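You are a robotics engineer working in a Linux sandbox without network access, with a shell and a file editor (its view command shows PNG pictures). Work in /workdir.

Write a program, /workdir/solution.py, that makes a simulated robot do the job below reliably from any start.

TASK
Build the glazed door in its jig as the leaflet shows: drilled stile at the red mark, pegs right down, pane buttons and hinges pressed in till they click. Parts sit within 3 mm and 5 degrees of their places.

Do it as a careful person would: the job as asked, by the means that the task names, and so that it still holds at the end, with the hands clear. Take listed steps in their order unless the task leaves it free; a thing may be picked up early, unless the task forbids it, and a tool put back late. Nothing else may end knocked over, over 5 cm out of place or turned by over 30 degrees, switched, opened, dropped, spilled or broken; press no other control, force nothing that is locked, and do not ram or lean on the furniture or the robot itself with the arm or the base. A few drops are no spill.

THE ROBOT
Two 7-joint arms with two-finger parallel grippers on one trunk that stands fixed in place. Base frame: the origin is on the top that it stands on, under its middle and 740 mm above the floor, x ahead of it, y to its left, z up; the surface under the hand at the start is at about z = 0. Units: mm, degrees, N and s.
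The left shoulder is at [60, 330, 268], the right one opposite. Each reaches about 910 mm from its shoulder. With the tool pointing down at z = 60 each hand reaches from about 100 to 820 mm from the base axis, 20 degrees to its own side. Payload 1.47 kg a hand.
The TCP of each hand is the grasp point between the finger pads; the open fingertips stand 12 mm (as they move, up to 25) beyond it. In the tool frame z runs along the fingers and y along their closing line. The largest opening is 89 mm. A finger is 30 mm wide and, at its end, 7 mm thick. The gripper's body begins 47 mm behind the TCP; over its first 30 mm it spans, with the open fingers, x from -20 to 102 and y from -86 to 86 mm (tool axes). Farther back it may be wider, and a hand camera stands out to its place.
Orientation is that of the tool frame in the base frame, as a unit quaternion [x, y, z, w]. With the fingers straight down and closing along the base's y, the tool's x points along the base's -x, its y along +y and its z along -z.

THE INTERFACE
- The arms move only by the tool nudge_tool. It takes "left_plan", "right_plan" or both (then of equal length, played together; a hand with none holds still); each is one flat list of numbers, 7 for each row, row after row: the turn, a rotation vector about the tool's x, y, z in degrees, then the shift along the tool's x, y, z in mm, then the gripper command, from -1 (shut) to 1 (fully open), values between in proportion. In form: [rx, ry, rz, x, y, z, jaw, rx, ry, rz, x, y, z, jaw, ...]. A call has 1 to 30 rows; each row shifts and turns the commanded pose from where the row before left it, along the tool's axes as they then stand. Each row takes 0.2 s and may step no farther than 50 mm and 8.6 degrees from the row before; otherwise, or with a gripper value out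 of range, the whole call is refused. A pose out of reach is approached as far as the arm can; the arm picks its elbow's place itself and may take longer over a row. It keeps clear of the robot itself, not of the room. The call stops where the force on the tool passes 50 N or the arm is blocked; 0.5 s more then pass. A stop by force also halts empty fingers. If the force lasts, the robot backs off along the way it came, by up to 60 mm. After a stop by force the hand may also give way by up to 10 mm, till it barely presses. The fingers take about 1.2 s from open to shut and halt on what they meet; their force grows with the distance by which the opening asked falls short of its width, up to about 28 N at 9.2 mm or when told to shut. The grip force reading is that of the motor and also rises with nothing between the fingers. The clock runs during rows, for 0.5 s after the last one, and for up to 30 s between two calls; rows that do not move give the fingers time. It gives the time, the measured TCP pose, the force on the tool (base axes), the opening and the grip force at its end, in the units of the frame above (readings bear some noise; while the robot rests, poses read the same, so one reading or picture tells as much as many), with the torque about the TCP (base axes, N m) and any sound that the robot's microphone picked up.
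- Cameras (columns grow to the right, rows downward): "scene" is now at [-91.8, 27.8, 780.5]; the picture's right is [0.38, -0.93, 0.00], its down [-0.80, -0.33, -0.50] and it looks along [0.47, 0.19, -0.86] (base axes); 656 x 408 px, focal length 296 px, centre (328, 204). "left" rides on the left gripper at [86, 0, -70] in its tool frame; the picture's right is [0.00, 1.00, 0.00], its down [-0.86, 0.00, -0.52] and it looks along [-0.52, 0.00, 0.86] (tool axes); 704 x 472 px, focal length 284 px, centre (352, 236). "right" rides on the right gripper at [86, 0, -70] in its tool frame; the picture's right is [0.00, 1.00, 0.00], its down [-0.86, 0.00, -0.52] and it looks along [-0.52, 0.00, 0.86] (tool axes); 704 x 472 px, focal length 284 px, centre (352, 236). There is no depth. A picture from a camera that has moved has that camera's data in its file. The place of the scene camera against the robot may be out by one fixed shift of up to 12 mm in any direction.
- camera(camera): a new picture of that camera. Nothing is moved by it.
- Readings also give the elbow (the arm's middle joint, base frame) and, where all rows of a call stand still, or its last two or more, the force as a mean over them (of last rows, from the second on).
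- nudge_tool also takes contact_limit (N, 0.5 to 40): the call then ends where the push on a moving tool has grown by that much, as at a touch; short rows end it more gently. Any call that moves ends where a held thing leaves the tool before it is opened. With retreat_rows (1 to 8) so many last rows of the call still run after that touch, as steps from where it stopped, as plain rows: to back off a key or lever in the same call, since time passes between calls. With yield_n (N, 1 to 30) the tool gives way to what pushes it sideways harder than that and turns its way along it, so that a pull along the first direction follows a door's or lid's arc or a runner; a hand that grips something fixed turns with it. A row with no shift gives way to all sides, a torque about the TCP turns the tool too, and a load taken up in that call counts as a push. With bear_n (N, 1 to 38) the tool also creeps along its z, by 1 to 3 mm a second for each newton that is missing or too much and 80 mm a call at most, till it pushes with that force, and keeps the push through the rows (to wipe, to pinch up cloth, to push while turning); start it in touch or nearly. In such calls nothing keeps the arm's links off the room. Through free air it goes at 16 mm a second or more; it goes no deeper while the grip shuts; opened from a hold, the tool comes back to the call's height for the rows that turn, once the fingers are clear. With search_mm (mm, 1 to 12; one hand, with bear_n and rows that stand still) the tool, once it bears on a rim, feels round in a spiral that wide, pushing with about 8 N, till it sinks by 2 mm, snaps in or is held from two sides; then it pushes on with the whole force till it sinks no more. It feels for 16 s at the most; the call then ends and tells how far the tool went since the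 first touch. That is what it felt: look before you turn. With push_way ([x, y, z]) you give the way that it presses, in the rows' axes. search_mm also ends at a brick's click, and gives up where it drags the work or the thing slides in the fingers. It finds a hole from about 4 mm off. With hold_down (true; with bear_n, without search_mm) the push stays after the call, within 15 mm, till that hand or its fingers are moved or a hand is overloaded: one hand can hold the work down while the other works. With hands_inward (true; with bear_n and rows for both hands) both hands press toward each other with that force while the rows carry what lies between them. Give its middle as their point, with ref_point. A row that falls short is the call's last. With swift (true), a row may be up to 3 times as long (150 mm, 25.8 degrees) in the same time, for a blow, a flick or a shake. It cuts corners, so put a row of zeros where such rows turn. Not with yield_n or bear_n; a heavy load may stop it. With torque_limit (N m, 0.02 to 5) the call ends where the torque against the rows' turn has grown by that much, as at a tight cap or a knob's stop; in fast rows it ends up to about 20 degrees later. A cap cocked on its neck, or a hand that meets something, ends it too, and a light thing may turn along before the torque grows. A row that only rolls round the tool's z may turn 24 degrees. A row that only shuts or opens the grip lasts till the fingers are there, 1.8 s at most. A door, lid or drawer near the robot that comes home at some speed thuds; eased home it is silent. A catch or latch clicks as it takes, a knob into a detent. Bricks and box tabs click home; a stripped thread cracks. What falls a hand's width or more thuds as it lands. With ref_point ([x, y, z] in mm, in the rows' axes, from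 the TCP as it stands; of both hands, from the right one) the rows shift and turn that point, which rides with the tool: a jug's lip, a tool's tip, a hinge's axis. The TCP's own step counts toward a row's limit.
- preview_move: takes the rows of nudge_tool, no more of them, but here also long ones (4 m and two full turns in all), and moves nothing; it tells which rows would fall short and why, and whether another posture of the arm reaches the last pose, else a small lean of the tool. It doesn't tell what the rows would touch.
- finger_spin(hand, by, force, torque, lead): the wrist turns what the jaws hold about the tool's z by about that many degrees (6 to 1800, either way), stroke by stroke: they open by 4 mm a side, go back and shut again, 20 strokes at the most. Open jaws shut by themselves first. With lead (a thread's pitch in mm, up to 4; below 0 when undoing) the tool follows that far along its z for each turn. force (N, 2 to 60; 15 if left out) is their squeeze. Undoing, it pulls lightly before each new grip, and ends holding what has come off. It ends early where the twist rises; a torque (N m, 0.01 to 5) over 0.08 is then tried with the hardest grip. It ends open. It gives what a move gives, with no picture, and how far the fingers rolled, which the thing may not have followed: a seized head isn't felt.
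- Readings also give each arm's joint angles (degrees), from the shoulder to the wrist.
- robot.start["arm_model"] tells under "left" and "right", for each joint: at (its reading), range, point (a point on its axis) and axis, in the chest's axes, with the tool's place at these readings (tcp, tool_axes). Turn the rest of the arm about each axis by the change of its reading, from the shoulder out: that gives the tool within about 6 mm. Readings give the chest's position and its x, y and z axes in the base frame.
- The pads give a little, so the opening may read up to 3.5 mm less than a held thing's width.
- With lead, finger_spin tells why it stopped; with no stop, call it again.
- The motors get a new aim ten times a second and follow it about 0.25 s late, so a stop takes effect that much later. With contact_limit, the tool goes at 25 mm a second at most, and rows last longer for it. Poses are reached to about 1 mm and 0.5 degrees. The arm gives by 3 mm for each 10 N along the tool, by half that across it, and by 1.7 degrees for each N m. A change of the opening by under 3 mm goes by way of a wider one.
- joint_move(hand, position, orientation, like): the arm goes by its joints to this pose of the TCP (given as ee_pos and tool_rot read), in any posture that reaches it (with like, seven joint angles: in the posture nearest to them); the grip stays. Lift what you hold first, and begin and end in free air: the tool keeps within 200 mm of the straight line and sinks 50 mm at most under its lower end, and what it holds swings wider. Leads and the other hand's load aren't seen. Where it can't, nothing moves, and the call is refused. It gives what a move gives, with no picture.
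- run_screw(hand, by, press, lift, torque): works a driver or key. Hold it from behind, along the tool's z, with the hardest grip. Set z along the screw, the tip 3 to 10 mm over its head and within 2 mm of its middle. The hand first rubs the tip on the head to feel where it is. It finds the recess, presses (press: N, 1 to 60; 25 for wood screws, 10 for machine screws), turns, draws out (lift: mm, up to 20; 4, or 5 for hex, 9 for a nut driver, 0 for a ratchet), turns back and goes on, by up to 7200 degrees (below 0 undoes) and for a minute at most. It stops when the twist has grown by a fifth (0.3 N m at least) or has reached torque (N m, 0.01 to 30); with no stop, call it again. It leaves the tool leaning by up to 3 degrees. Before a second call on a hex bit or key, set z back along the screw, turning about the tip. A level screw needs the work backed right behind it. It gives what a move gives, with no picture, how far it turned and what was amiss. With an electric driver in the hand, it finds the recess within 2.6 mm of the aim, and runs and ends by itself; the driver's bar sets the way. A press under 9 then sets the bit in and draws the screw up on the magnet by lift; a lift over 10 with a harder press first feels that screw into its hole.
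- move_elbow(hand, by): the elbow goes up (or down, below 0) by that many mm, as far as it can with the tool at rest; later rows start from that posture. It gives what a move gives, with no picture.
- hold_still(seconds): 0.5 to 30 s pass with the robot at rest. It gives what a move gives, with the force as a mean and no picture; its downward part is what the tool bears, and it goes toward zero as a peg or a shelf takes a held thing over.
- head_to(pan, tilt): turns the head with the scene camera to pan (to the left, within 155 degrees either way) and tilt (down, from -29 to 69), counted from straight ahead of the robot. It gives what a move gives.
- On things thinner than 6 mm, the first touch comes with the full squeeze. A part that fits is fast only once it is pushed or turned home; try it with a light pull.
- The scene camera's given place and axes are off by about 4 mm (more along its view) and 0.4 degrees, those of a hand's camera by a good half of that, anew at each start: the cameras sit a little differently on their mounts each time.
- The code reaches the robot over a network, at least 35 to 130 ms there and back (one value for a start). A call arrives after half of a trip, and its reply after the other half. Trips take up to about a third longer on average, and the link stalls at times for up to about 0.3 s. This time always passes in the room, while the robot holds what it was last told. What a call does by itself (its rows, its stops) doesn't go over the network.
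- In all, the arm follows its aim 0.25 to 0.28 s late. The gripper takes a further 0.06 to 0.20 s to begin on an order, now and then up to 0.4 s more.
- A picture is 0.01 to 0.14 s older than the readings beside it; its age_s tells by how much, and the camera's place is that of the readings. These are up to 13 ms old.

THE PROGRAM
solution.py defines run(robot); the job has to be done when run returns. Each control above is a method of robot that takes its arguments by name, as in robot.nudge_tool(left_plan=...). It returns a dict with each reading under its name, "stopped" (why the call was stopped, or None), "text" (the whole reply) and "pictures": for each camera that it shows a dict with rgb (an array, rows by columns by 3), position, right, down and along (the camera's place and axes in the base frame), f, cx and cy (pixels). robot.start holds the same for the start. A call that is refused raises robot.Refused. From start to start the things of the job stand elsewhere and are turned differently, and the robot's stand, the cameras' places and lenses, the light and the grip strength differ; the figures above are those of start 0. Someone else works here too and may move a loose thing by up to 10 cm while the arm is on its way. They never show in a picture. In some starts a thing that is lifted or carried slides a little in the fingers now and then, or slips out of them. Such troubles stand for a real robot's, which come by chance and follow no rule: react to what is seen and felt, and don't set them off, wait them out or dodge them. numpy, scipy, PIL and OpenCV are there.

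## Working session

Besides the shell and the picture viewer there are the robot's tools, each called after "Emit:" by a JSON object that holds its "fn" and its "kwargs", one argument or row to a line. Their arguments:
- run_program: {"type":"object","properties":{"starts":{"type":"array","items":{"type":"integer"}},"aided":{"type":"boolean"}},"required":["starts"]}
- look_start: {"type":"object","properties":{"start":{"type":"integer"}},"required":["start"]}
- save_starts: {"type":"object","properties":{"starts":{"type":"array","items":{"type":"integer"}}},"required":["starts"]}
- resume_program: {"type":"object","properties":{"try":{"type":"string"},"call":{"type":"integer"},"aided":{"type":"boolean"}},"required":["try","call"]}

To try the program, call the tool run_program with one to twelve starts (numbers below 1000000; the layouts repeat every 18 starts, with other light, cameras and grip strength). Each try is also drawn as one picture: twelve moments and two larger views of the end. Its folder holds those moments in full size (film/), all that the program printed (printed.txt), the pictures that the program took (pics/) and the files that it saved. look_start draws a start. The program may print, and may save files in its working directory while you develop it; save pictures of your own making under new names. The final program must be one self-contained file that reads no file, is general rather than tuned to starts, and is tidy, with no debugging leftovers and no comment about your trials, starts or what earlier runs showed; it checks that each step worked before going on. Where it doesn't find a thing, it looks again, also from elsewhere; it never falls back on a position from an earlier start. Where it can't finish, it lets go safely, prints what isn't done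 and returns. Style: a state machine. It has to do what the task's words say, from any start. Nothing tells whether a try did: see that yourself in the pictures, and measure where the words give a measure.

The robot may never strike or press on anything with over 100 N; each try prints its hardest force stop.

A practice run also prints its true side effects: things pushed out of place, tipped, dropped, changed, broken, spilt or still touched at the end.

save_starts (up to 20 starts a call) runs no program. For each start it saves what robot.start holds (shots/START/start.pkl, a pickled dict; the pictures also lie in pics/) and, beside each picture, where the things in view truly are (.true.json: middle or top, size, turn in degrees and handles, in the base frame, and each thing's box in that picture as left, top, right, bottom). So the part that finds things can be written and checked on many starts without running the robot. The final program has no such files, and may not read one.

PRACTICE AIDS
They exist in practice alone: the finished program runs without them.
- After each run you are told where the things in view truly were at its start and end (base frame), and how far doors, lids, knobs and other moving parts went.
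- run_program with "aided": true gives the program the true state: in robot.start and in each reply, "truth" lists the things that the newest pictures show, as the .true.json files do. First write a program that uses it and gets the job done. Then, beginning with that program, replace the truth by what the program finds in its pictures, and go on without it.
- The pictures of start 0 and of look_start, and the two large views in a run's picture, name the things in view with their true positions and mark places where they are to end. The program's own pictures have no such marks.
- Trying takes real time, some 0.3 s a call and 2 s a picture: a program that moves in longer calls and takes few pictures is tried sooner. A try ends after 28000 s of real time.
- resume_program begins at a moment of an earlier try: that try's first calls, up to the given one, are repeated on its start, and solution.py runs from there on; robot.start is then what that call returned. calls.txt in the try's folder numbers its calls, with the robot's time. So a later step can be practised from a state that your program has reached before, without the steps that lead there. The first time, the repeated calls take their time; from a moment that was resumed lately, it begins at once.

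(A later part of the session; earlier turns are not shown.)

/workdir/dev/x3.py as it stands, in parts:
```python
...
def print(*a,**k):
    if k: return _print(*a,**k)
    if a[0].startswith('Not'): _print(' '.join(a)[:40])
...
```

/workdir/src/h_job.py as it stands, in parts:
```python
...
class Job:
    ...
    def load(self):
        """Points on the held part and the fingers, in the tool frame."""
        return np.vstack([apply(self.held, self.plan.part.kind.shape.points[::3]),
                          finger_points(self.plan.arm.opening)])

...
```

```bash
cd /workdir && cat src/g_planning.py && cat dev/x3.py && cat dev/build.py
```

```text
from f_cell import *
# --------------------------------------------------------------------------- choosing a grasp

HOVER = 62.0
RELEASE = 7.0
DROP_ASIDE = 8.0
DRAW = 45.0
FINGERTIPS = sorted(grasps([(0, 0, 0)], 0, (0, 10, 20), yaws=(0,)), key=lambda grasp: grasp.cost)


def way_out(tool):
    """The steepest way up that keeps a thing midway between the fingers."""
    return unit(UP - tool[2, 1] * tool[:3, 1])


class Stance:
    """How an arm holds a part in one place: the part's pose, the tool's, and the posture above."""

    def __init__(self, place, tool, opening=0.0, cost=0.0):
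        self.place, self.tool, self.joints, self.opening, self.cost = place, tool, None, opening, cost

    @property
    def hover(self):
        return pose(HOVER * way_out(self.tool)) @ self.tool


def slant_cost(tool):
    lean, roll = acos(-tool[2, 2]), abs(tool[2, 1])
    return (lean / 40) ** 2 + 3 * roll ** 2 if lean < 68 and roll < 0.8 else np.inf


def finger_room(space, tool, width, slack, overlap):
    """The least room that the fingers have while they come down on a part and shut."""
    fingers = apply(tool, np.vstack([finger_points(width), finger_points(width + slack)]))
    return space.distances(fingers + (overlap + np.array([0, 10, 25, 45]))[:, None, None] * way_out(tool), 8).min()


def stance(space, places, grasp, slacks, overlap, near):
    """The easiest stance for a grasp on a part in any of the like poses, or None."""
    best, close = None, space.around(places[0][:3, 3], 170)
    for place in sorted(places, key=lambda place: slant_cost(place @ grasp.tool)):
        tool = place @ grasp.tool
        if slant_cost(tool) > (best.cost - 0.3 if best else 99):
            break
        rooms = ((finger_room(close, tool, grasp.width, slack, overlap), slack) for slack in slacks)
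        room, slack = next((entry for entry in rooms if entry[0] > 0.8), (0, 0))
        opening = grasp.width + slack
        low = room and space.posture(tool, opening, near)
        cost = low and low[1] + slant_cost(tool) + np.exp(-room / 2) + (slacks[0] - slack) / 20
        if low and (best is None or cost < best.cost):
            option = Stance(place, tool, opening, cost)
            high = space.posture(option.hover, opening, low[0], 1 / 15)
            if high and np.abs(high[0] - low[0]).max() < 35 and all(
                    space.arm.may_take(end, opening) for end in (raised(tool, -1.5), option.hover)):
                best, option.joints = option, high[0]
    return best


class Plan:
    """One arm takes a part with one grasp and sets it down: in the door, or without a goal on the bench."""

    def __init__(self, arm, part, grasp, pick, put, goal, cost):
        self.arm, self.part, self.grasp, self.pick, self.put = arm, part, grasp, pick, put
        self.goal, self.cost = goal, cost


class Planner:
    """Finds the ways to bring one part to one goal."""

    def __init__(self, cell, part, goal, failed):
        self.cell, self.part, self.goal, self.failed = cell, part, goal, failed
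        self.spaces = {arm: cell.space(arm, part) for arm in cell.arms}
        self.known = {}

    def stance(self, arm, grasp, place, slacks, overlap=0.0, near=None):
        key = arm, grasp, place.tobytes(), slacks
            places = [place @ twin for twin in self.part.kind.twins]
            self.known[key] = stance(self.spaces[arm], places, grasp, slacks, overlap, near)

    def between(self, start, end, goal):
        best = None
        for grasp, arm in itertools.product(self.part.kind.grasps, self.cell.arms):
            cost = grasp.cost + 0.3 * (arm in self.cell.parked) \
                + sum(0.3 + 0.5 * (plan.grasp is grasp) for plan in self.failed if plan.arm is arm)
            if (best and cost + 0.6 > best.cost) or (grasp.rough and goal is not None):
                continue
            overlap = DROP_ASIDE if goal is None else grasp.overlap and grasp.overlap + 2
            pick = self.stance(arm, grasp, start, (18, 11, 6), min(grasp.overlap, 1.9))
            if not pick or (best and cost + pick.cost + 0.3 > best.cost):
                continue
            put = self.stance(arm, grasp, end, (RELEASE,), overlap, pick.joints)
            if put:
                wrist_flips = (pick.joints[5] < WRIST_LOCK) != (put.joints[5] < WRIST_LOCK)
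                cost += pick.cost + put.cost + 2 * wrist_flips
                if best is None or cost < best.cost:
                    best = Plan(arm, self.part, grasp, pick, put, goal, cost)
        return best

    def resting(self, clearing, turn):
        return clearing @ pose(-UP * (self.part.kind.shape.corners @ turn[2]).min(), turn)

    def clearings(self):
        """Spots and headings for the part on free bench, those first that both arms reach with ease."""
        cell, kind = self.cell, self.part.kind
        spots = np.array([(x, y, 0.0) for x in range(120, 560, 40) for y in range(-400, 440, 40)])
        costs = sum((length(spots - arm.shoulder) - 520) ** 2 for arm in cell.arms) \
            + 8 * (190 - Space(None, cell.screens()).distances(spots + 20 * UP, 190, table=False)) ** 2
        for spot, yaw in itertools.product(spots[costs.argsort()], range(0, 360, 45)):
            place = pose(spot, rz(yaw))
            outline = apply(self.resting(place, kind.rests[0]), kind.shape.points[::8]) * (1, 1, 0)
            if on_bench(outline, cell.jig, 70).all() and all(
                    shape.distance(apply(inverse(there), outline + 10 * UP)).min() > 35
                    for shape, there in cell.things(self.part) + [(TRAY, cell.jig)]):
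                yield place

    def best(self):
        """The plan straight to the goal, or else to a clearing from which the part can go there."""
        target = self.cell.jig @ self.goal
        best = self.between(self.part.pose, target, self.goal)
        if best is None or best.cost > 7:
            for clearing in itertools.islice(self.clearings(), 0, 176, 11):
                places = [self.resting(clearing, turn) for turn in self.part.kind.rests]
                first = next(filter(None, (self.between(self.part.pose, place, None) for place in places)), None)
                second = first and self.between(places[0], target, self.goal)
                cost = second and second.cost + 0.3 * first.cost + 1.5
                if second and (best is None or cost < best.cost):
                    best, first.cost = first, cost
        return best

    def put_aside(self, arm, grasp):
        """The stance in which an arm sets the part that it holds down on a clearing, or None."""
        for turn in self.part.kind.rests:
            stances = [self.stance(arm, grasp, self.resting(clearing, turn), (RELEASE,), DROP_ASIDE)
                       for clearing in itertools.islice(self.clearings(), 0, 176, 5)]
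            if any(stances):
                return min(filter(None, stances), key=lambda found: found.cost)
        return None

    def pressing(self, arm, height=None):
        """The stance in which an arm's shut fingers stand on the part, by default once it is down; or None."""
        height = height or self.goal[2, 3] + self.part.kind.shape.corners[:, 2].max()
        places = [pose((*self.part.middle[:2], height), rz(yaw)) for yaw in range(0, 360, 15)]
        stances = (stance(self.spaces[arm], places, grasp, (0,), 2.0, None) for grasp in FINGERTIPS)
        return next(filter(None, stances), None)

    def drawing(self, place, goal, height=None):
        """The plan to draw the part into a pose under the fingertips, or None."""
        spots = [(self.pressing(arm, height), arm) for arm in self.cell.arms]
        plans = [Plan(arm, self.part, FINGERTIPS[0], spot, Stance(place, spot.tool), goal,
                      spot.cost + sum(plan.arm is arm for plan in self.failed)) for spot, arm in spots if spot]
        return min(plans, key=lambda plan: plan.cost, default=None)

    def drawing_in(self):
        """The plan for a part that has lodged at its goal, or None."""
        target = self.cell.jig @ self.goal
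        return self.drawing(target, self.goal) if self.part.kind.press and self.part.lodged_at(target) else None

    def drawing_away(self):
        """The plan to draw the part toward free room, another way than before; or None."""
        part, cell = self.part, self.cell
        points, space = apply(part.pose, part.kind.shape.points), Space(None, cell.things(part))
        ways = rz(yaw_of(cell.jig) + np.arange(0, 360, 15)) @ (DRAW, 0, 0)
        tried = [apply(end.place, part.kind.shape.middle) for plan in self.failed for end in (plan.pick, plan.put)]

        def merit(way):
            path = points + np.linspace(0.1, 1, 10)[:, None, None] * way + 1.5 * UP
            room = space.distances(path, 25, table=False).min(1)
            return room.mean() + 3 * room.min() - 100 * (not on_bench(path[-1], cell.jig).all()) \
                - 8 * sum(length(part.middle + way - place) < DRAW / 2 for place in tried)

        top = points[length((points - part.middle)[:, :2]) < 12, 2].max()
        return None if cell.in_rack(part) else self.drawing(pose(max(ways, key=merit)) @ part.pose, None, top)
import os as _os
def dbg(view,parts,others=None,jig=None):
    if others is not None:
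        with open('insp.pkl','ab') as f:return _pk.dump(([v.n for v in view],[(STEPS.index(p.kind),p.pose,p.goal) for p in parts+others],jig,_R[0].truth),f)
    with open('dbg.pkl','ab') as f:_pk.dump((view.n,[(STEPS.index(p.kind),p.pose) for p in parts]),f)
def _dump(job):
    c=job.cell
    ps=[(STEPS.index(p.kind),p.pose,None if p.goal is None else [id(g) for g in p.kind.goals].index(id(p.goal)),p.worth,getattr(p,'nominal',None)) for p in c.parts]
    _pk.dump((c.jig,[(a.mount,a.offsets,a.table,a.asked,a in c.parked) for a in c.arms],ps,{k:v for k,v in c.robot.start.items()}if not _os.path.exists('first.pkl') else job.last_seen),open(f'state{_NC[0]}.pkl' if _os.path.exists('first.pkl') else 'first.pkl','wb'))
_R=[];RESUME=None;DROP=0
#DROP#
#RESUME#
_print=print
def print(*a,**k):
    if k: return _print(*a,**k)
    if a[0].startswith('Not'): _print(' '.join(a)[:40])
def run(robot):
    try: return _run(robot)
    except Exception as e:
        import traceback;log(traceback.format_exc());f=traceback.extract_tb(e.__traceback__)[-3:];msg=repr(e)[:150]+str([(x.name,x.lineno) for x in f])
    raise SystemError(msg)
def _run(robot):
    robot=Spy(robot);_R.append(robot)
    if RESUME:
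        d,n=RESUME;_NC[0]=n;first=_pk.load(open(d+'/first.pkl','rb'))[3]
        now=robot.hold_still(seconds=.5);robot.start={**first,**{k:v for k,v in now.items() if k!='pictures'}}
    job=Job(robot);c=job.cell;state=job.set_up
    if RESUME:
        c.jig,arms,ps,_=_pk.load(open(f'{d}/state{n}.pkl','rb'));state=job.find_parts;job.last_seen=np.array(_ if _ is not None else c.jig[:3,3])
        for a,(a.mount,a.offsets,a.table,a.asked,pk) in zip(c.arms,arms):
            if pk: c.parked.add(a)
        for k,p,g,w,nom in ps:
            q=Part(STEPS[k],p,w);q.goal=None if g is None else q.kind.goals[g];q.nominal=nom;c.parts.append(q)
    if DROP:
        rng=np.random.default_rng(int(abs(robot.start['left_ee_pos'][0])*1000)+DROP);seen=set();cnt={};g0=Cell.glide
        def g1(self,arm,end,load,ter):
            key=id(job.open_goals()[0][1])
            if DROP>=3:
                cnt[key]=cnt.get(key,0)+1
                if cnt[key]<=5: seen.discard(key);job.tries=0;job.failed=[]
            if key in seen or DROP>1 and STEPS.index(job.plan.part.kind)<3: return g0(self,arm,end,load,ter)
            seen.add(key)
            def sl(*tools,**o):
                del arm.slide;k=max(int(rng.uniform(.3 if job.plan.part.kind is PEGS else -.1,1.15)*len(tools)),0)+1;arm.slide(*tools[:k],pace=30);a=arm.asked;arm.grip(arm.opening+25);arm.slide(raised(arm.aim,25));arm.grip(a)
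                if 0: robot.camera(camera=arm.side);log('TRUTH',[(t['centre'],t['yaw'],t.get('tilt')) for t in robot.truth or [] if job.plan.part.kind.name.split()[-1]==t['name'].split()[-1]])
                raise Trouble('TD')
            arm.slide=sl
            try: return g0(self,arm,end,load,ter)
            finally: arm.__dict__.pop('slide',None)
        Cell.glide=g1
        if DROP>=3:
            og=Job.open_goals;K={3:PANES,4:BUTTONS,5:HINGES,6:PEGS}[DROP];Job.open_goals=lambda self:[g for g in og(self) if g[0] is K]
        def give_up(self):
            k,g=self.open_goals()[0];log('STATE give_up')
            if k.tone=='wood': return
            ls=[p for p in c.parts if p.kind is k and p.goal is None]
            if k in c.missing(): ls=[Part(k,pose((-200,900,0)),3)];c.parts+=ls
            ls[0].goal=g;self.tries=0;self.failed=[];return self.choose
        Job.give_up=give_up
    def wrap_(f):
        def g(self):
            if f.__name__ in('choose','find_parts'):
                if not _os.path.exists('first.pkl'): _dump(self)
                _dump(self)
            p=self.plan
            log('STATE',f.__name__,_NC[0],*([p.part.kind.name,p.arm.side,p.grasp.tool[:3,3].round(),'lean %.0f'%acos(-p.grasp.tool[2,2]),'cost %.1f'%p.cost,'stage' if p.goal is None else ''] if f.__name__=='approach' else []))
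            try: return f(self)
            except Trouble as e: log('TROUBLE',e);raise
        g.__name__=f.__name__;return g
    for n in 'choose approach pick carry line_up insert let_go finish check press recover find_parts lift_again give_up look_again put_back find_lodged'.split():
        if hasattr(Job,n): setattr(Job,n,wrap_(getattr(Job,n)))
    state=getattr(job,state.__name__)
    if hasattr(job,'work'): return job.work(state)
    try:
        while state: state=state()
    except Trouble as e: print('TROUBLE',e)
import glob,re,sys
# build.py -> final solution.py ; build.py dev [RUN CALL] -> dev build (hook.py + x3.py), optionally resuming from runs/RUN/stateCALL.pkl
out=''
for f in sorted(glob.glob('/workdir/src/[a-z]_*.py')):
    t=re.sub(r'^from [a-z]_\w+ import \*\n','',open(f).read(),flags=re.M).strip('\n')
    out+=t+'\n\n\n'
a=sys.argv[1:]
if not a: out=re.sub(r'^ *(log|dbg)\(.*\n','',out,flags=re.M)
for f in (['hook.py','x3.py'] if a[:1]==['dev'] else a): out+=open('/workdir/dev/'+f).read()+'\n'
if a[:1]==['dev'] and len(a)>1: out=out.replace('#RESUME#',f'RESUME=("/workdir/runs/{a[1]}",{a[2]})')
import os;out=out.replace('#DROP#','DROP='+os.environ.get('DROP','0'))
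open('/workdir/solution.py','w').write(out.rstrip('\n')+'\n')
compile(out,'solution.py','exec')
```

```bash
cd /workdir && sed -i 's/put_back find_lodged/put_back find_lodged draw_away back_off/' dev/x3.py && python3 - <<'E'
import pickle,numpy as np
np.set_printoptions(precision=1,suppress=True)
for n in (638,663,682):
    jig,arms,ps,_=pickle.load(open(f'/workdir/runs/042_start79/state{n}.pkl','rb'))
    print(n,[(p[1][:3,3],p[2]) for p in ps if p[0]==7 or p[0]==6 and 0])
E
grep -n "STEPS" src/b_models.py; tail -15 runs/042_start79/log.txt | cut -c1-160
```

```text
638 [(array([ 667.1, -257.4,    6. ]), None), (array([ 726.5, -316.3,    6. ]), None), (array([ 696.7, -286.7,    6. ]), None), (array([ 615. , -245. ,    1.7]), None)]
663 [(array([ 667.1, -257.4,    6. ]), None), (array([ 726.5, -316.3,    6. ]), None), (array([ 696.7, -286.7,    6. ]), None), (array([ 615. , -245. ,    1.7]), None)]
682 [(array([ 667.1, -257.4,    6. ]), None), (array([ 726.5, -316.3,    6. ]), None), (array([ 696.7, -286.7,    6. ]), None), (array([ 615. , -245. ,    1.7]), None)]
253:STEPS = (DRILLED_STILE, PLAIN_STILE, RAILS, PEGS, LONG_BAR, SHORT_BAR, PANES, BUTTONS, HINGES)
STATE look_again 678
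  #679 t1082.2 r978 joint r [456.9, -465.7, 187.8] F [0.1, 1.1, 1.2] w 60.8 [-18   2  -2 120   2  70   9]  
  #680 pic 87 right
  pic err 87 [ 0.42 -0.28  0.37] [ 0.01 -0.24 -0.13]
  #681 t1084.5 r981 joint r [438.1, -472.4, 188.5] F [0.9, -0.4, -0.4] w 60.8 [-29  -9   3 134  15  57  76]  
  #682 pic 88 right
  pic err 88 [ 0.75 -0.    0.83] [-0.12 -0.15 -0.33]
INSPECT pane [ 443. -458.   67.] 2.25 -> ([441.0, -459.9, 8.2], 'tilt 14 0.83 1.32')
STATE find_parts 682
STATE choose 682
STATE give_up 682
STATE give_up
STATE choose 682
STATE finish 682
  #683 t1091.3 r989 joint r [153.3, -330.1, 562.2] F [-1.2, 0.0, -0.3] w 60.8 [  0 -45   0  90   0 135   0]  
```

```bash
cd /workdir && python3 - <<'E'
import pickle,numpy as np
np.set_printoptions(precision=1,suppress=True)
s=pickle.load(open(f'/workdir/runs/042_start79/state682.pkl','rb'))
jig,arms,ps,ls=s
print([(p[1][:3,3],p[2]) for p in ps if p[0]==6])
ps=[(p[0],p[1],None,p[3],p[4]) if p[0]==6 and p[1][1,3]<-440 else p for p in ps]
pickle.dump((jig,arms,ps,ls),open(f'/workdir/runs/042_start79/state682.pkl','wb'))
E
python3 dev/build.py dev 042_start79 682; head -3 runs/042_start79/calls.txt | cut -c1-100; tail -3 runs/042_start79/calls.txt | cut -c1-100
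```

```text
[(array([ 495.7, -265.6,   25. ]), 0), (array([ 523.7, -385.8,   25. ]), 3), (array([ 441.4, -459.6,    6.2]), 2), (array([ 568.9, -339.3,   25. ]), 1)]
1 0.1 s camera
2 0.2 s camera
3 4.2 s joint_move
681 1084.5 s joint_move
682 1084.5 s camera
683 1091.3 s joint_move
```

Emit:
{"fn": "resume_program", "kwargs": {
  "try": "042_start79",
  "call": 682
}}

```text
start 79: the program crashed; ended at 1086 s after 1 calls; force stops 0; side effects: none; picture: runs/043_start79/film.png
truly, at the start (base frame, mm): drilled hinge stile middle [378.0, -159.0, 9.0], turned 45.0 degrees; plain stile middle [318.0, -97.0, 9.0], turned 47.0 degrees; door rail middle [100.0, -91.0, 9.0], turned -149.0 degrees; door rail middle [243.0, -444.0, 9.0], turned 143.0 degrees; long glazing bar middle [784.0, -482.0, 9.0], turned -56.0 degrees; short glazing bar middle [908.0, -353.0, 9.0], turned -178.0 degrees; corner peg middle [518.0, -108.0, 21.0], turned -45.0 degrees; frosted pane middle [623.0, -570.0, 16.0], turned -41.0 degrees; corner peg middle [548.0, -138.0, 21.0], turned -45.0 degrees; frosted pane middle [715.0, -659.0, 16.0], turned -44.0 degrees; corner peg middle [578.0, -168.0, 21.0], turned -45.0 degrees; frosted pane middle [679.0, -514.0, 16.0], turned -53.0 degrees; corner peg middle [607.0, -197.0, 21.0], turned -45.0 degrees; frosted pane middle [782.0, -602.0, 16.0], turned -51.0 degrees; pane button middle [621.0, -247.0, 10.0], turned -110.0 degrees; pane button middle [667.0, -257.0, 17.0], turned -45.0 degrees
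truly, at the end (base frame, mm): drilled hinge stile middle [564.0, -270.0, 21.0], turned -45.0 degrees; plain stile middle [455.0, -380.0, 21.0], turned 135.0 degrees; door rail middle [592.0, -408.0, 21.0], turned -135.0 degrees; door rail middle [426.0, -242.0, 21.0], turned 45.0 degrees; long glazing bar middle [509.0, -325.0, 21.0], turned -45.0 degrees; short glazing bar middle [509.0, -325.0, 21.0], turned 45.0 degrees; corner peg middle [367.0, -297.0, 29.0], turned -23.0 degrees; frosted pane middle [524.0, -386.0, 27.0], turned -45.0 degrees; corner peg middle [481.0, -183.0, 29.0], turned -67.0 degrees; frosted pane middle [441.0, -460.0, 8.0], turned -45.0 degrees; corner peg middle [537.0, -467.0, 29.0], turned -57.0 degrees; frosted pane middle [496.0, -266.0, 27.0], turned -45.0 degrees; corner peg middle [651.0, -354.0, 29.0], turned -34.0 degrees; frosted pane middle [569.0, -339.0, 27.0], turned -45.0 degrees; pane button middle [621.0, -247.0, 10.0], turned -110.0 degrees; pane button middle [696.0, -286.0, 17.0], turned -45.0 degrees
Traceback (most recent call last):
  File "solution.py", line 2194, in run
    raise SystemError(msg)
SystemError: ValueError('zero-size array to reduction operation maximum which has no identity')[('choose', 1928), ('drawing_away', 1698), ('_amax', 43)]
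```

```bash
cd /workdir && cat src/a_geometry.py src/b_models.py
```

```text
"""Builds the glazed sample door in its jig, step by step as the leaflet shows.

Every thing is known by a small solid model. The hand cameras find it by laying the
model's edges over the pictures. Poses are 4 x 4 matrices; units are mm, degrees and N.
"""
import copy
import functools
import itertools

import cv2
import numpy as np
from scipy.sparse.csgraph import dijkstra
from scipy.spatial.transform import Rotation

# --------------------------------------------------------------------------- geometry

UP = np.array([0.0, 0.0, 1.0])


def about(axis, angle):
    """Rotation matrices about the x (0), y (1) or z (2) axis."""
    angle = np.radians(angle)
    i, j = (axis + 1) % 3, (axis + 2) % 3
    matrix = np.zeros(np.shape(angle) + (3, 3))
    matrix[..., axis, axis] = 1
    matrix[..., i, i] = matrix[..., j, j] = np.cos(angle)
    matrix[..., j, i] = np.sin(angle)
    matrix[..., i, j] = -np.sin(angle)
    return matrix


def rx(angle):
    return about(0, angle)


def ry(angle):
    return about(1, angle)


def rz(angle):
    return about(2, angle)


def pose(place=(0, 0, 0), turn=None):
    matrix = np.eye(4)
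    matrix[:3, 3] = place
    if turn is not None:
        matrix[:3, :3] = turn
    return matrix


def inverse(matrix):
    return pose(-matrix[:3, :3].T @ matrix[:3, 3], matrix[:3, :3].T)


def apply(matrix, points):
    return np.asarray(points, float) @ matrix[:3, :3].T + matrix[:3, 3]


def turn_of(vector):
    return Rotation.from_rotvec(vector, degrees=True).as_matrix()


def vector_of(turn):
    return Rotation.from_matrix(turn[:3, :3]).as_rotvec(degrees=True)


def moved(matrix, change):
    """The pose shifted by change[:3] and turned on the spot by change[3:], in outer axes."""
    return pose(matrix[:3, 3] + change[:3], turn_of(change[3:]) @ matrix[:3, :3])


def raised(matrix, height):
    return pose(UP * height) @ matrix


def length(vectors):
    return np.sqrt(np.einsum("...i,...i", vectors, vectors))


def unit(vectors):
    return vectors / np.maximum(length(vectors), 1e-9)[..., None]


def atan(y, x):
    return np.degrees(np.arctan2(y, x))


def acos(value):
    return np.degrees(np.arccos(np.clip(value, -1, 1)))


def wrap(angle):
    return (angle + 180) % 360 - 180


def yaw_of(matrix):
    return atan(matrix[1, 0], matrix[0, 0])


def partway(start, end, part):
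    return moved(start, part * np.r_[end[:3, 3] - start[:3, 3], vector_of(end @ inverse(start))])


def gap(first, second):
    """Distance and angle between two poses."""
    return length(first[:3, 3] - second[:3, 3]), length(vector_of(inverse(first) @ second))


class Prism:
    """A convex outline (anticlockwise) drawn out from one height to another."""

    def __init__(self, outline, low, high, radius=None):
        self.outline, self.low, self.high = np.array(outline, float), low, high
        self.radius = radius
        sides = unit(np.roll(self.outline, -1, 0) - self.outline)
        outward = np.c_[sides[:, 1], -sides[:, 0], np.zeros(len(sides))]
        self.normals = np.vstack([outward, UP, -UP])
        self.limits = np.r_[(outward[:, :2] * self.outline).sum(1), high, -low]
        self.corners = np.array([(*corner, z) for corner in self.outline for z in (low, high)])

    def distance(self, points):
        """About how far the points are outside; below zero inside."""
        return (self.normals @ points.T - self.limits[:, None]).max(0)

    def hides(self, points, eye, margin):
        room = self.limits + margin - points @ self.normals.T
        rate = (eye - points) @ self.normals.T
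        rate[np.abs(rate) < 1e-9] = 1e-9
        cut = room / rate
        return np.where(rate < 0, cut, 0).max(1) < np.where(rate > 0, cut, 1).min(1)

    def edges(self):
        lines = loop(self.outline, self.low) + loop(self.outline, self.high)
        if self.radius is None:
            lines += [((*corner, self.low), (*corner, self.high)) for corner in self.outline]
        return lines


def rectangle(x0, x1, y0, y1):
    (x0, x1), (y0, y1) = sorted((x0, x1)), sorted((y0, y1))
    return [(x0, y0), (x1, y0), (x1, y1), (x0, y1)]


def circle(radius, x=0, y=0, count=20):
    """An outline whose sides touch the circle."""
    angles = np.arange(count) * 2 * np.pi / count
    return np.c_[np.cos(angles), np.sin(angles)] * radius / np.cos(np.pi / count) + (x, y)


def loop(outline, height):
    return [((*a, height), (*b, height)) for a, b in zip(outline, np.roll(outline, -1, 0))]


def box(x0, x1, y0, y1, low, high):
    return Prism(rectangle(x0, x1, y0, y1), low, high)


def rod(radius, low, high, x=0, y=0):
    return Prism(circle(radius, x, y), low, high, radius)


def dotted(lines, spacing):
    """Points along the lines, and the way that the line runs at each."""
    points, ways = [np.zeros((0, 3))], [np.zeros((0, 3))]
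    for start, end in np.array(lines, float).reshape(-1, 2, 3):
        count = max(1, round(length(end - start) / spacing))
        points.append(start + np.outer((np.arange(count) + 0.5) / count, end - start))
        ways.append(np.tile(unit(end - start), (count, 1)))
    return np.vstack(points), np.vstack(ways)


class Shape:
    """A thing made of prisms, with lines (rims of holes, print) on its faces."""

    def __init__(self, solids, marks=(), spacing=2.5):
        self.solids, self.spacing = solids, spacing
        points, ways = dotted([line for solid in solids for line in solid.edges()], spacing)
        first = unit(np.cross(ways, (0.31, 0.53, 0.79)))
        second = np.cross(ways, first)
        filled = sum(self.distance(points + 0.4 * (np.cos(a) * first + np.sin(a) * second)) < 0
                     for a in np.arange(16) * np.pi / 8)
        sharp = filled <= 7
        mark_points, mark_ways = dotted(marks, spacing)
        self.points = np.vstack([points[sharp], mark_points])
        self.ways = np.vstack([ways[sharp], mark_ways])
        self.corners = np.vstack([solid.corners for solid in solids])
        self.middle = (self.corners.min(0) + self.corners.max(0)) / 2
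        self.reach = length(self.corners - self.middle).max()

    def distance(self, points):
        return np.min([solid.distance(points) for solid in self.solids], 0)

    def hides(self, points, eye, margin=-0.3):
        return np.any([solid.hides(points, eye, margin) for solid in self.solids], 0)

    def edges_from(self, eye):
        """The edge points that an eye sees, with the outlines of the round solids."""
        lines = []
        for solid in self.solids:
            middle = solid.outline.mean(0)
            away = eye[:2] - middle
            if solid.radius and length(away) > 1.5 * solid.radius:
                for side in (1, -1):
                    angle = atan(away[1], away[0]) + side * acos(solid.radius / length(away))
                    spot = middle + solid.radius * rz(angle)[:2, 0]
                    lines.append(((*spot, solid.low), (*spot, solid.high)))
        points, ways = dotted(lines, self.spacing)
        points, ways = np.vstack([self.points, points]), np.vstack([self.ways, ways])
        seen = ~self.hides(points, eye)
        return points[seen], ways[seen]


class Balls:
    """A thing made of balls, to keep clear of and not to see through."""

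    def __init__(self, middles, radii):
        self.middles, self.radii, self.middle = middles, radii, middles.mean(0)
        self.reach = (length(middles - self.middle) + radii).max()

    def distance(self, points):
        return (length(points[:, None] - self.middles) - self.radii).min(1)

    def hides(self, points, eye):
        rays, middles = points - eye, self.middles - eye
        nearest = np.clip(rays @ middles.T / length(rays)[:, None] ** 2, 0, 1)
        return (length(nearest[..., None] * rays[:, None] - middles) < self.radii).any(1)


class Terrain:
    """The height of things (shape, pose) over the bench, each widened by a margin."""

    GRID = np.stack(np.meshgrid(np.arange(-300, 1200, 2.0), np.arange(-1100, 1100, 2.0), indexing="ij"), -1)

    def __init__(self, things, margin=0):
        heights = np.zeros(self.GRID.shape[:2], np.float32)
        for shape, place in things:
            for solid in shape.solids:
                rows, columns = self.cells(apply(place, solid.corners))
                patch = np.s_[rows.min():rows.max() + 1, columns.min():columns.max() + 1]
                normals = solid.normals @ place[:3, :3].T
                rate = np.where(np.abs(normals[:, 2]) < 1e-9, 1e-9, normals[:, 2])
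                cut = (solid.limits + normals @ place[:3, 3] - self.GRID[patch] @ normals[:, :2].T) / rate
                top, bottom = cut[..., rate > 0].min(-1), cut[..., rate < 0].max(-1)
                heights[patch] = np.maximum(heights[patch], top * (bottom < np.minimum(top, 150)))
        self.heights = grown(heights, margin // 2)

    def cells(self, points):
        cells = np.round((points[..., :2] - self.GRID[0, 0]) / 2).astype(int)
        return tuple(np.moveaxis(np.clip(cells, 0, np.subtract(self.GRID.shape[:2], 1)), -1, 0))

    def under(self, points):
        return self.heights[self.cells(points)]

    def settled(self, shape, place, tilts=(8, 2)):
        """About the pose in which a shape comes to rest if it is let down, tipping by steps of these sizes."""
        middle, turn = apply(place, shape.middle), place[:3, :3]
        points = shape.points[::1 + len(shape.points) // 200] - shape.middle
        for step in tilts:
            turns = turn_of(step * np.array(list(itertools.product(range(-3, 4), range(-3, 4), [0])))) @ turn
            arms = points @ turns.transpose(0, 2, 1)
            heights = (self.under(middle + arms) - arms[..., 2]).max(1)
            turn, middle[2] = turns[heights.argmin()], heights.min()
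        return pose(middle, turn) @ pose(-shape.middle)


def grown(image, pixels):
    return cv2.dilate(image, cv2.getStructuringElement(cv2.MORPH_ELLIPSE, (2 * pixels + 1,) * 2))
from a_geometry import *
# --------------------------------------------------------------------------- the workplace
# The jig's frame has its origin on the table under the door's middle, x toward the red mark.

SIDES = (1, -1)
CORNERS = list(itertools.product(SIDES, SIDES))
BED = 12.0
FACE = BED + 18.0
RACK_X, RACK_TOP = 160.0, 14.0
RACK_HOLES = (21.0, 63.0, 105.0, 147.0)
PANE_REST = 14.0
BENCH = (-360.0, 385.0, -505.0, 800.0)


def jig_solids(tall, short):
    """The jig, with its outer and inner blocks up to the given heights."""
    solids = [box(-120, 120, -160, 160, 0, 11), box(101.5, 119.5, -90, 90, 4, 16)]
    for a, b in CORNERS:
        solids += [box(a * 100.5, a * 116, b * 100, b * 136, 4, tall),
                   box(a * 62, a * 98, b * 140.5, b * 156, 4, tall),
                   box(a * 40.2, a * 53.5, b * 36, b * 56, 4, short)]
    return solids


RACK = box(146, 174, -165, 165, 0, RACK_TOP)
JIG = Shape(jig_solids(22.3, 17.2),
            [line for a, b in CORNERS for line in loop(circle(3.35, a * 32, b * 70), 12.3)], 3.5)
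JIG_BULK = Shape(jig_solids(26, 20) + [RACK, box(-120, 120, -160, 160, 0, BED)], spacing=50)
JIG_TIMBER = Shape(jig_solids(22.3, 17.2)[1:] + [RACK], spacing=50)
DOOR_SIDES = Shape([side for a in SIDES for side in (box(a * 99, a * 100, -140, 140, BED, FACE),
                                                     box(-100, 100, a * 139, a * 140, BED, FACE))], spacing=50)
LEAFLET = Shape([Prism([(193, 0), (385, 0), (385, 270), (344, 270)], -212, 212)], spacing=50)
LEAFLET_IN_JIG = pose(turn=rx(90))
TRAY = Shape([box(-130, 60, -460, -170, 0, 3)], spacing=500)
WALL = Shape([box(BENCH[1], 900, -2000, 2000, -100, 2000)], spacing=500)
ARM_FEET = [(60, 330), (60, -330)]
TRUNK = Shape([rod(60, 0, 120), rod(50, 0, 300, -25), rod(70, 300, 800, -85)]
              + [rod(63, 0, 330, *foot) for foot in ARM_FEET], spacing=50)

# --------------------------------------------------------------------------- the hand

WIDE = 89.0
MOUNT = pose((85.8, 0, -70), ry(-31.11) @ rz(90))


def tip_of(opening):
    """How far the fingertips stand beyond the TCP: the fingers swing on links."""
    return np.sqrt(55.0 ** 2 - (opening / 2 - 9) ** 2) - 30


def hand_solids(opening):
    """What of the hand blocks its own camera, in the tool frame."""
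    tip, pad = tip_of(opening), opening / 2
    solids = [box(-20, 22, -90, 90, -110, -46)]
    for b in SIDES:
        solids += [box(-15, 15, b * (pad + 0.6), b * (pad + 7), tip - 60, tip),
                   box(-15, 15, b * (pad + 0.6), b * (pad + 14), tip - 60, tip - 17),
                   box(-16, 17, b * (pad + 4), b * (pad + 22), -70, tip - 43),
                   box(-16, 17, b * (pad + 4), b * (pad + 55), -70, tip - 54)]
    return solids


@functools.lru_cache(64)
def finger_points(opening):
    """Points on the lower part of the fingers, in the tool frame."""
    tip, pad = tip_of(opening), opening / 2
    section = [(0, 0), (3.5, 0), (7, 0), (0, 8), (7, 8), (0, 17), (14, 17), (0, 30), (14, 30), (22, 43)]
    return np.array([(x, b * (pad + out), tip - back)
                     for x in np.linspace(-15, 15, 7) for b in SIDES for out, back in section])


def hand_balls(opening):
    """Balls (x, y, z, radius) round the finger links, the hand and its camera, in the tool frame."""
    balls = [(0, 0, z, 46) for z in (-150, -200, -250)] + [(50, 0, -95, 28)]
    for b in SIDES:
        balls += [(0, b * (opening / 2 + 10), tip_of(opening) - 54, 18),
                  (0, b * (opening / 2 + 24), -62, 22), (0, b * 18, -95, 42), (85, b * 22, -76, 27)]
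    return np.array(balls, float)


# --------------------------------------------------------------------------- the parts


def stile_shape(drilled):
    solids = [box(-139.9, 139.9, -20, 20, 0, 8.8), box(-99.5, 99.5, -20, 12, 0, 18),
              box(-99.5, 99.5, 0, 26, 0, 13)]
    marks = []
    for a in SIDES:
        solids.append(box(a * 4.3, a * 99.5, 0, 20, 0, 18))
        marks += loop(circle(4.25, a * 120), 8.8)
        if drilled:
            marks += loop(circle(13.3, a * 62, -4, 48), 18)
    return Shape(solids, marks)


def rail_shape():
    solids = [box(-99.7, 99.7, -20, 12, 9.2, 18), box(-59.6, 59.6, -20, 20, 0, 13),
              box(-53.6, 53.6, 0, 26, 0, 13)]
    marks = []
    for a in SIDES:
        solids.append(box(a * 4.3, a * 99.7, 0, 20, 9.2, 18))
        marks += loop(circle(4.25, a * 80), 18) + loop(circle(2.85, a * 32, 13), 18)
    return Shape(solids, marks)


def long_bar_shape():
    solids = [box(-93.6, 93.6, -10, 10, 0, 8.8)]
    for a in SIDES:
        solids += [box(a * 10.3, a * 93.6, -10, 10, 0, 13), box(a * 10.3, a * 107.5, -4, 4, 13, 18)]
    return Shape(solids, spacing=2)


def short_bar_shape():
    solids = [box(-53.6, 53.6, -10, 10, 9.2, 13), box(-67.5, 67.5, -4, 4, 13, 18)]
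    return Shape(solids + [box(a * 10.3, a * 53.6, -10, 10, 0, 13) for a in SIDES], spacing=2)


def hinge_shape():
    plate = [(-12.4, -23), (-10.6, -24.9), (-1.2, -24.9), (14.5, -10.8),
             (14.5, 10.8), (-1.2, 24.9), (-10.6, 24.9), (-12.4, 23)]
    marks = [line for b in SIDES for line in loop(circle(3.6, -7, b * 19, 10), 13.2)]
    marks += [((-0.4, a[0], z + a[1]), (-0.4, b[0], z + b[1]))
              for z in (37.2, 52.2) for a, b in loop(circle(2.6, count=12), 0)]
    return Shape([Prism(plate, 11.3, 12.8), box(-0.3, 12.7, -7, 7, 12, 60.2), rod(12.9, 0, 12)],
                 marks, 1.5)


PEG = Shape([rod(3.8, 2.5, 31.5), rod(2.45, 0, 34)], spacing=1)
BUTTON = Shape([rod(2.6, 0, 9), rod(12, 8, 10), rod(6.3, 9, 20.7), rod(5.2, 9, 22)], spacing=1.5)
PANE = Shape([box(-47, 47, -27, 27, 0, 4)], spacing=2)
CUP_RIMS = Shape([box(-1, 1, -1, 1, 0, 1)],
                 [line for a in SIDES for line in loop(circle(13.3, a * 62, -4, 48), 18)])


class Grasp:
    """The tool's pose on a part, and the part's width between the fingers.

    With an overlap, the tips meet the door that far before the part is down.
    A rough grasp only serves to move the part to a better place on the bench.
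    """

    def __init__(self, tool, width, cost=0.0, overlap=0.0, rough=False):
        self.tool, self.width, self.cost, self.overlap, self.rough = tool, width, cost, overlap, rough


def grasps(spots, width, leans, corners=(13,), rolls=(0,), yaws=(0, 180), depth=0.0, cost=0.0, **options):
    """Grasps that close along the part's y with the tips at a spot, the first spot being the best.

    Fingers that lean about the closing line hold with a corner: 13 is the lower one, below 0 the upper.
    """
    leans = sorted({side * lean for lean in leans for side in SIDES})
    back = depth - tip_of(width)
    return [Grasp(pose(spot, rz(yaw) @ rx(roll) @ ry(180 + lean)) @ pose((corner * np.sign(lean), 0, back)),
                  width, cost + (abs(lean) + length(np.subtract(spot, spots[0]))) / 25, **options)
            for spot, lean, corner, roll, yaw in itertools.product(spots, leans, corners, rolls, yaws)]


def pinches(one, other, spins=range(0, 360, 15), corners=(0, -11, 11)):
    """Rough grasps between two points of a part, from all round the line that joins them."""
    line = np.subtract(other, one)
    across = pose(one + line / 2, rz(atan(-line[0], line[1])) @ rx(90 - acos(unit(line)[2])))
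    back = 3.5 - tip_of(length(line))
    return [Grasp(across @ pose(turn=ry(spin)) @ pose((corner, 0, back), rz(yaw)), length(line), 1.5, rough=True)
            for spin, corner, yaw in itertools.product(spins, corners, (0, 180))]


def frame_grasps(shifts, far, lap):
    return grasps([(x, 3, 5.5) for x in shifts], 46, (0, 15, 30)) \
        + grasps([(x, 3, 7.5) for x in (0, 35, -35)], 46, (0, 20), rolls=(-10, 0, 10), cost=1, rough=True) \
        + [grasp for side in SIDES for (x, y, z), width in (((far, 3, 6), 46), (lap, 40))
           for grasp in grasps([(side * x, y, z)], width, (0, 25, 50), cost=2, rough=True)] \
        + pinches((0, -9, 0), (0, -9, 18), (160, 180, 200), [0]) + pinches((0, 9, 0), (0, 9, 18), (-20, 0, 20), [0])


def bar_grasps(shifts, far):
    return grasps([(x, 0, 2.7) for x in shifts], 20, (0, 15, 30, 45)) \
        + grasps([(x, 0, 7.2) for x in far], 20, (0, 15, 30), rolls=(-14, 0, 14), cost=1, rough=True) \
        + [grasp for x in (27, -27) for grasp in pinches((x, 2, 0), (x, 2, 18), (-20, 0, 20), [0])]


def pane_grasps():
    return grasps([(x, 0, 0.5) for x in (0, 26, 41)], 54, (0, 8, 16, 28), overlap=4.5) \
        + grasps([(x, 0, -2) for x in (0, 26, 46)], 54, (20, 35), cost=1, rough=True)


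def peg_grasps():
    return grasps([(0, 0, 13)], 8, (0, 20), yaws=(0,), overlap=6.5) \
        + grasps([(0, 0, 21)], 8, (0, 20), yaws=(0,), cost=1) \
        + grasps([(0, 0, 23)], 8, (30,), (-11.9,), yaws=(0,), cost=1, overlap=10) \
        + grasps([(0, 0, 26)], 8, (40,), (-11.4,), yaws=(0,), cost=1, overlap=10.5) \
        + grasps([(0, 0, 17)], 8, (50, 70, 90), (-14, 0, 14), yaws=(0,), depth=1.8, cost=1, rough=True) \
        + pinches((2.4, 0, 0), (2.4, 0, 34), range(210, 331, 10), (0, -12, 12, -16, 16))


def button_grasps():
    return grasps([(x, 0, 11) for x in (0, 7, -7)], 12.6, (0,), yaws=(0,)) \
        + grasps([(0, 0, 12.3), (4, 0, 12.3), (-4, 0, 12.3), (0, 0, 15.5)], 12.6, (15, 30, 45), yaws=(0,)) \
        + grasps([(0, 0, 9)], 24, range(0, 181, 15), (-11, -5, 5, 11), yaws=(0,), depth=3, rough=True) \
        + pinches((0, -12, 8), (0, 6.3, 20.7)) + pinches((0, 0, 0), (0, 0, 22), [0])


def hinge_grasps():
    return [grasp for width, yaws, cost in ((14, (0, 180), 0), (13, (90, 270), 1.5))
            for grasp in grasps([(6.2, 0, 36)], width, (0, 20, 40), (6,), yaws=yaws, cost=cost)
            + grasps([(6.2, 0, 38)], width, (45, 60), (-10,), yaws=yaws, cost=cost + 1)] \
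        + [grasp for x, y in ((6.5, 0), (6.5, 7), (0, 7), (-6.5, 7))
           for grasp in pinches((6.2 - x, -y, 36), (6.2 + x, y, 36), range(120, 241, 10), (-10, 10))]


class Kind:
    """A sort of part: its looks, where the door needs it, and how it can lie and be held.

    anchors are its points that other parts take up, homes its places in the rack, tumbles the ways
    it may lie other than upright, rests those in which it is set down on the bench; from all of
    these it falls into the first. It clicks home under the force snap, or is pressed down with the
    force press once it has been let go.
    """

    def __init__(self, name, shape, tone, goals, holds, symmetry=1, tumbles=(), homes=(), anchors=(),
                 rests=(rx(0), rx(42), rx(-42)), snap=0, press=0):
        self.name, self.shape, self.tone, self.anchors = name, shape, tone, anchors
        self.rests, self.snap, self.press = rests, snap, press
        self.goals = [pose(place, rz(yaw)) for *place, yaw in goals]
        self.grasps = sorted(holds, key=lambda grasp: grasp.cost)
        self.twins = [pose(turn=rz(360 * k / symmetry)) for k in range(symmetry)]
        self.round = symmetry > 2
        self.core = (shape.points[::5] + shape.middle) / 2
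        self.tumbles, self.homes = list(tumbles), [pose(place) for place in homes]


ROLLED = (rx(90), rx(-90), rx(180))
STILE_GRASPS = frame_grasps((0, 15, -15), 80, (122, 0, 2.7))
DRILLED_STILE = Kind("drilled stile", stile_shape(True), "wood", [(80, 0, BED, 90)], STILE_GRASPS, tumbles=ROLLED)
PLAIN_STILE = Kind("plain stile", stile_shape(False), "wood", [(-80, 0, BED, -90)], STILE_GRASPS, tumbles=ROLLED)
RAILS = Kind("rail", rail_shape(), "wood", [(0, 120, BED, 180), (0, -120, BED, 0)],
             frame_grasps((0, 15, -15, 30, -30), 48, (85, 0, 8)), tumbles=ROLLED, anchors=[(80, 0, 5), (-80, 0, 5)])
PEGS = Kind("peg", PEG, "brown", [(a * 80, b * 120, BED, 0) for a, b in CORNERS], peg_grasps(), 24,
            [rx(90)], [(RACK_X, y, 4) for y in RACK_HOLES], anchors=[(0, 0, 14)], rests=(rx(90), rx(50)), press=16)
LONG_BAR = Kind("long bar", long_bar_shape(), "wood", [(0, 0, BED, 90)], bar_grasps((0, 25), (30, 55, 80)), 2,
                ROLLED, anchors=[(104, 0, 8), (-104, 0, 8)])
SHORT_BAR = Kind("short bar", short_bar_shape(), "wood", [(0, 0, BED, 0)], bar_grasps((32, 43, 21), (25, 45)), 2,
                 ROLLED, anchors=[(64, 0, 8), (0, 0, 5), (-64, 0, 8)])
PANES = Kind("pane", PANE, "glass", [(a * 32, b * 52, BED + 13, 90) for a, b in CORNERS], pane_grasps(), 2,
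             anchors=[(47, 0, -3), (-47, 0, -3), (0, 27, -3), (0, -27, -3)], press=4)
BUTTONS = Kind("pane button", BUTTON, "pale", [(a * 32, b * 107, FACE - 8, 0) for a, b in CORNERS],
               button_grasps(), 24, [rx(tilt) for tilt in (62, 40, 90, 116, 180)],
               [(RACK_X, -y, RACK_TOP - 8) for y in RACK_HOLES], anchors=[(0, 0, 4)],
               rests=(rx(40), rx(62), rx(20), rx(116)), snap=20)
HINGES = Kind("hinge", hinge_shape(), "pale", [(83.6, b * 62, FACE - 12, 0) for b in SIDES], hinge_grasps(),
              tumbles=[ry(92), ry(-104), ry(96) @ rz(48), ry(96) @ rz(-48), rx(110), rx(-110)],
              anchors=[(0, 0, 4)], rests=(rx(0), ry(-104), ry(92)), snap=25)
PEGS.twins += [twin @ pose((0, 0, 34), rx(180)) for twin in PEGS.twins]
STEPS = (DRILLED_STILE, PLAIN_STILE, RAILS, PEGS, LONG_BAR, SHORT_BAR, PANES, BUTTONS, HINGES)
SURE, INSPECTED = 1.75, 3.0


class Part:
    """A part that has been seen, with its goal and its nominal pose there once it is built in."""

    def __init__(self, kind, place, worth=0.0, views=()):
        self.kind, self.pose, self.goal, self.nominal = kind, place, None, None
        self.worth, self.views = worth, list(views)

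    @property
    def middle(self):
        return apply(self.pose, self.kind.shape.middle)

    @property
    def level(self):
        return self.pose[2, 2] > 0.9995

    def covers(self, place):
        """Whether it lies in the way of a like part that is to go into a pose."""
        room = apply(inverse(self.pose) @ raised(place, 5), self.kind.shape.points)
        return self.kind.shape.distance(room).min() < 3

    def lodged_at(self, place):
        """Whether it lies near enough to a pose to be drawn into it."""
        near = length(self.middle - apply(place, self.kind.shape.middle)) < self.kind.shape.reach / 2
        return near and min(gap(self.pose, place @ twin)[1] for twin in self.kind.twins) < 20

    def overlaps(self, other):
        """Whether both would fill the same room."""
        core = apply(inverse(other.pose) @ self.pose, self.kind.core)
        return (other.kind.shape.distance(core) < -0.5).mean() > 0.15 + 0.5 * (other.kind is not self.kind)

    def explains(self, other):
        """Whether what was taken for the other part is really this one."""
        eye, into = other.views[-1].eye, inverse(self.pose)
        core = apply(other.pose, other.kind.core)
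        return self.kind.shape.hides(apply(into, core + 30 * unit(core - eye)), apply(into, eye), 1).mean() > 0.5
```

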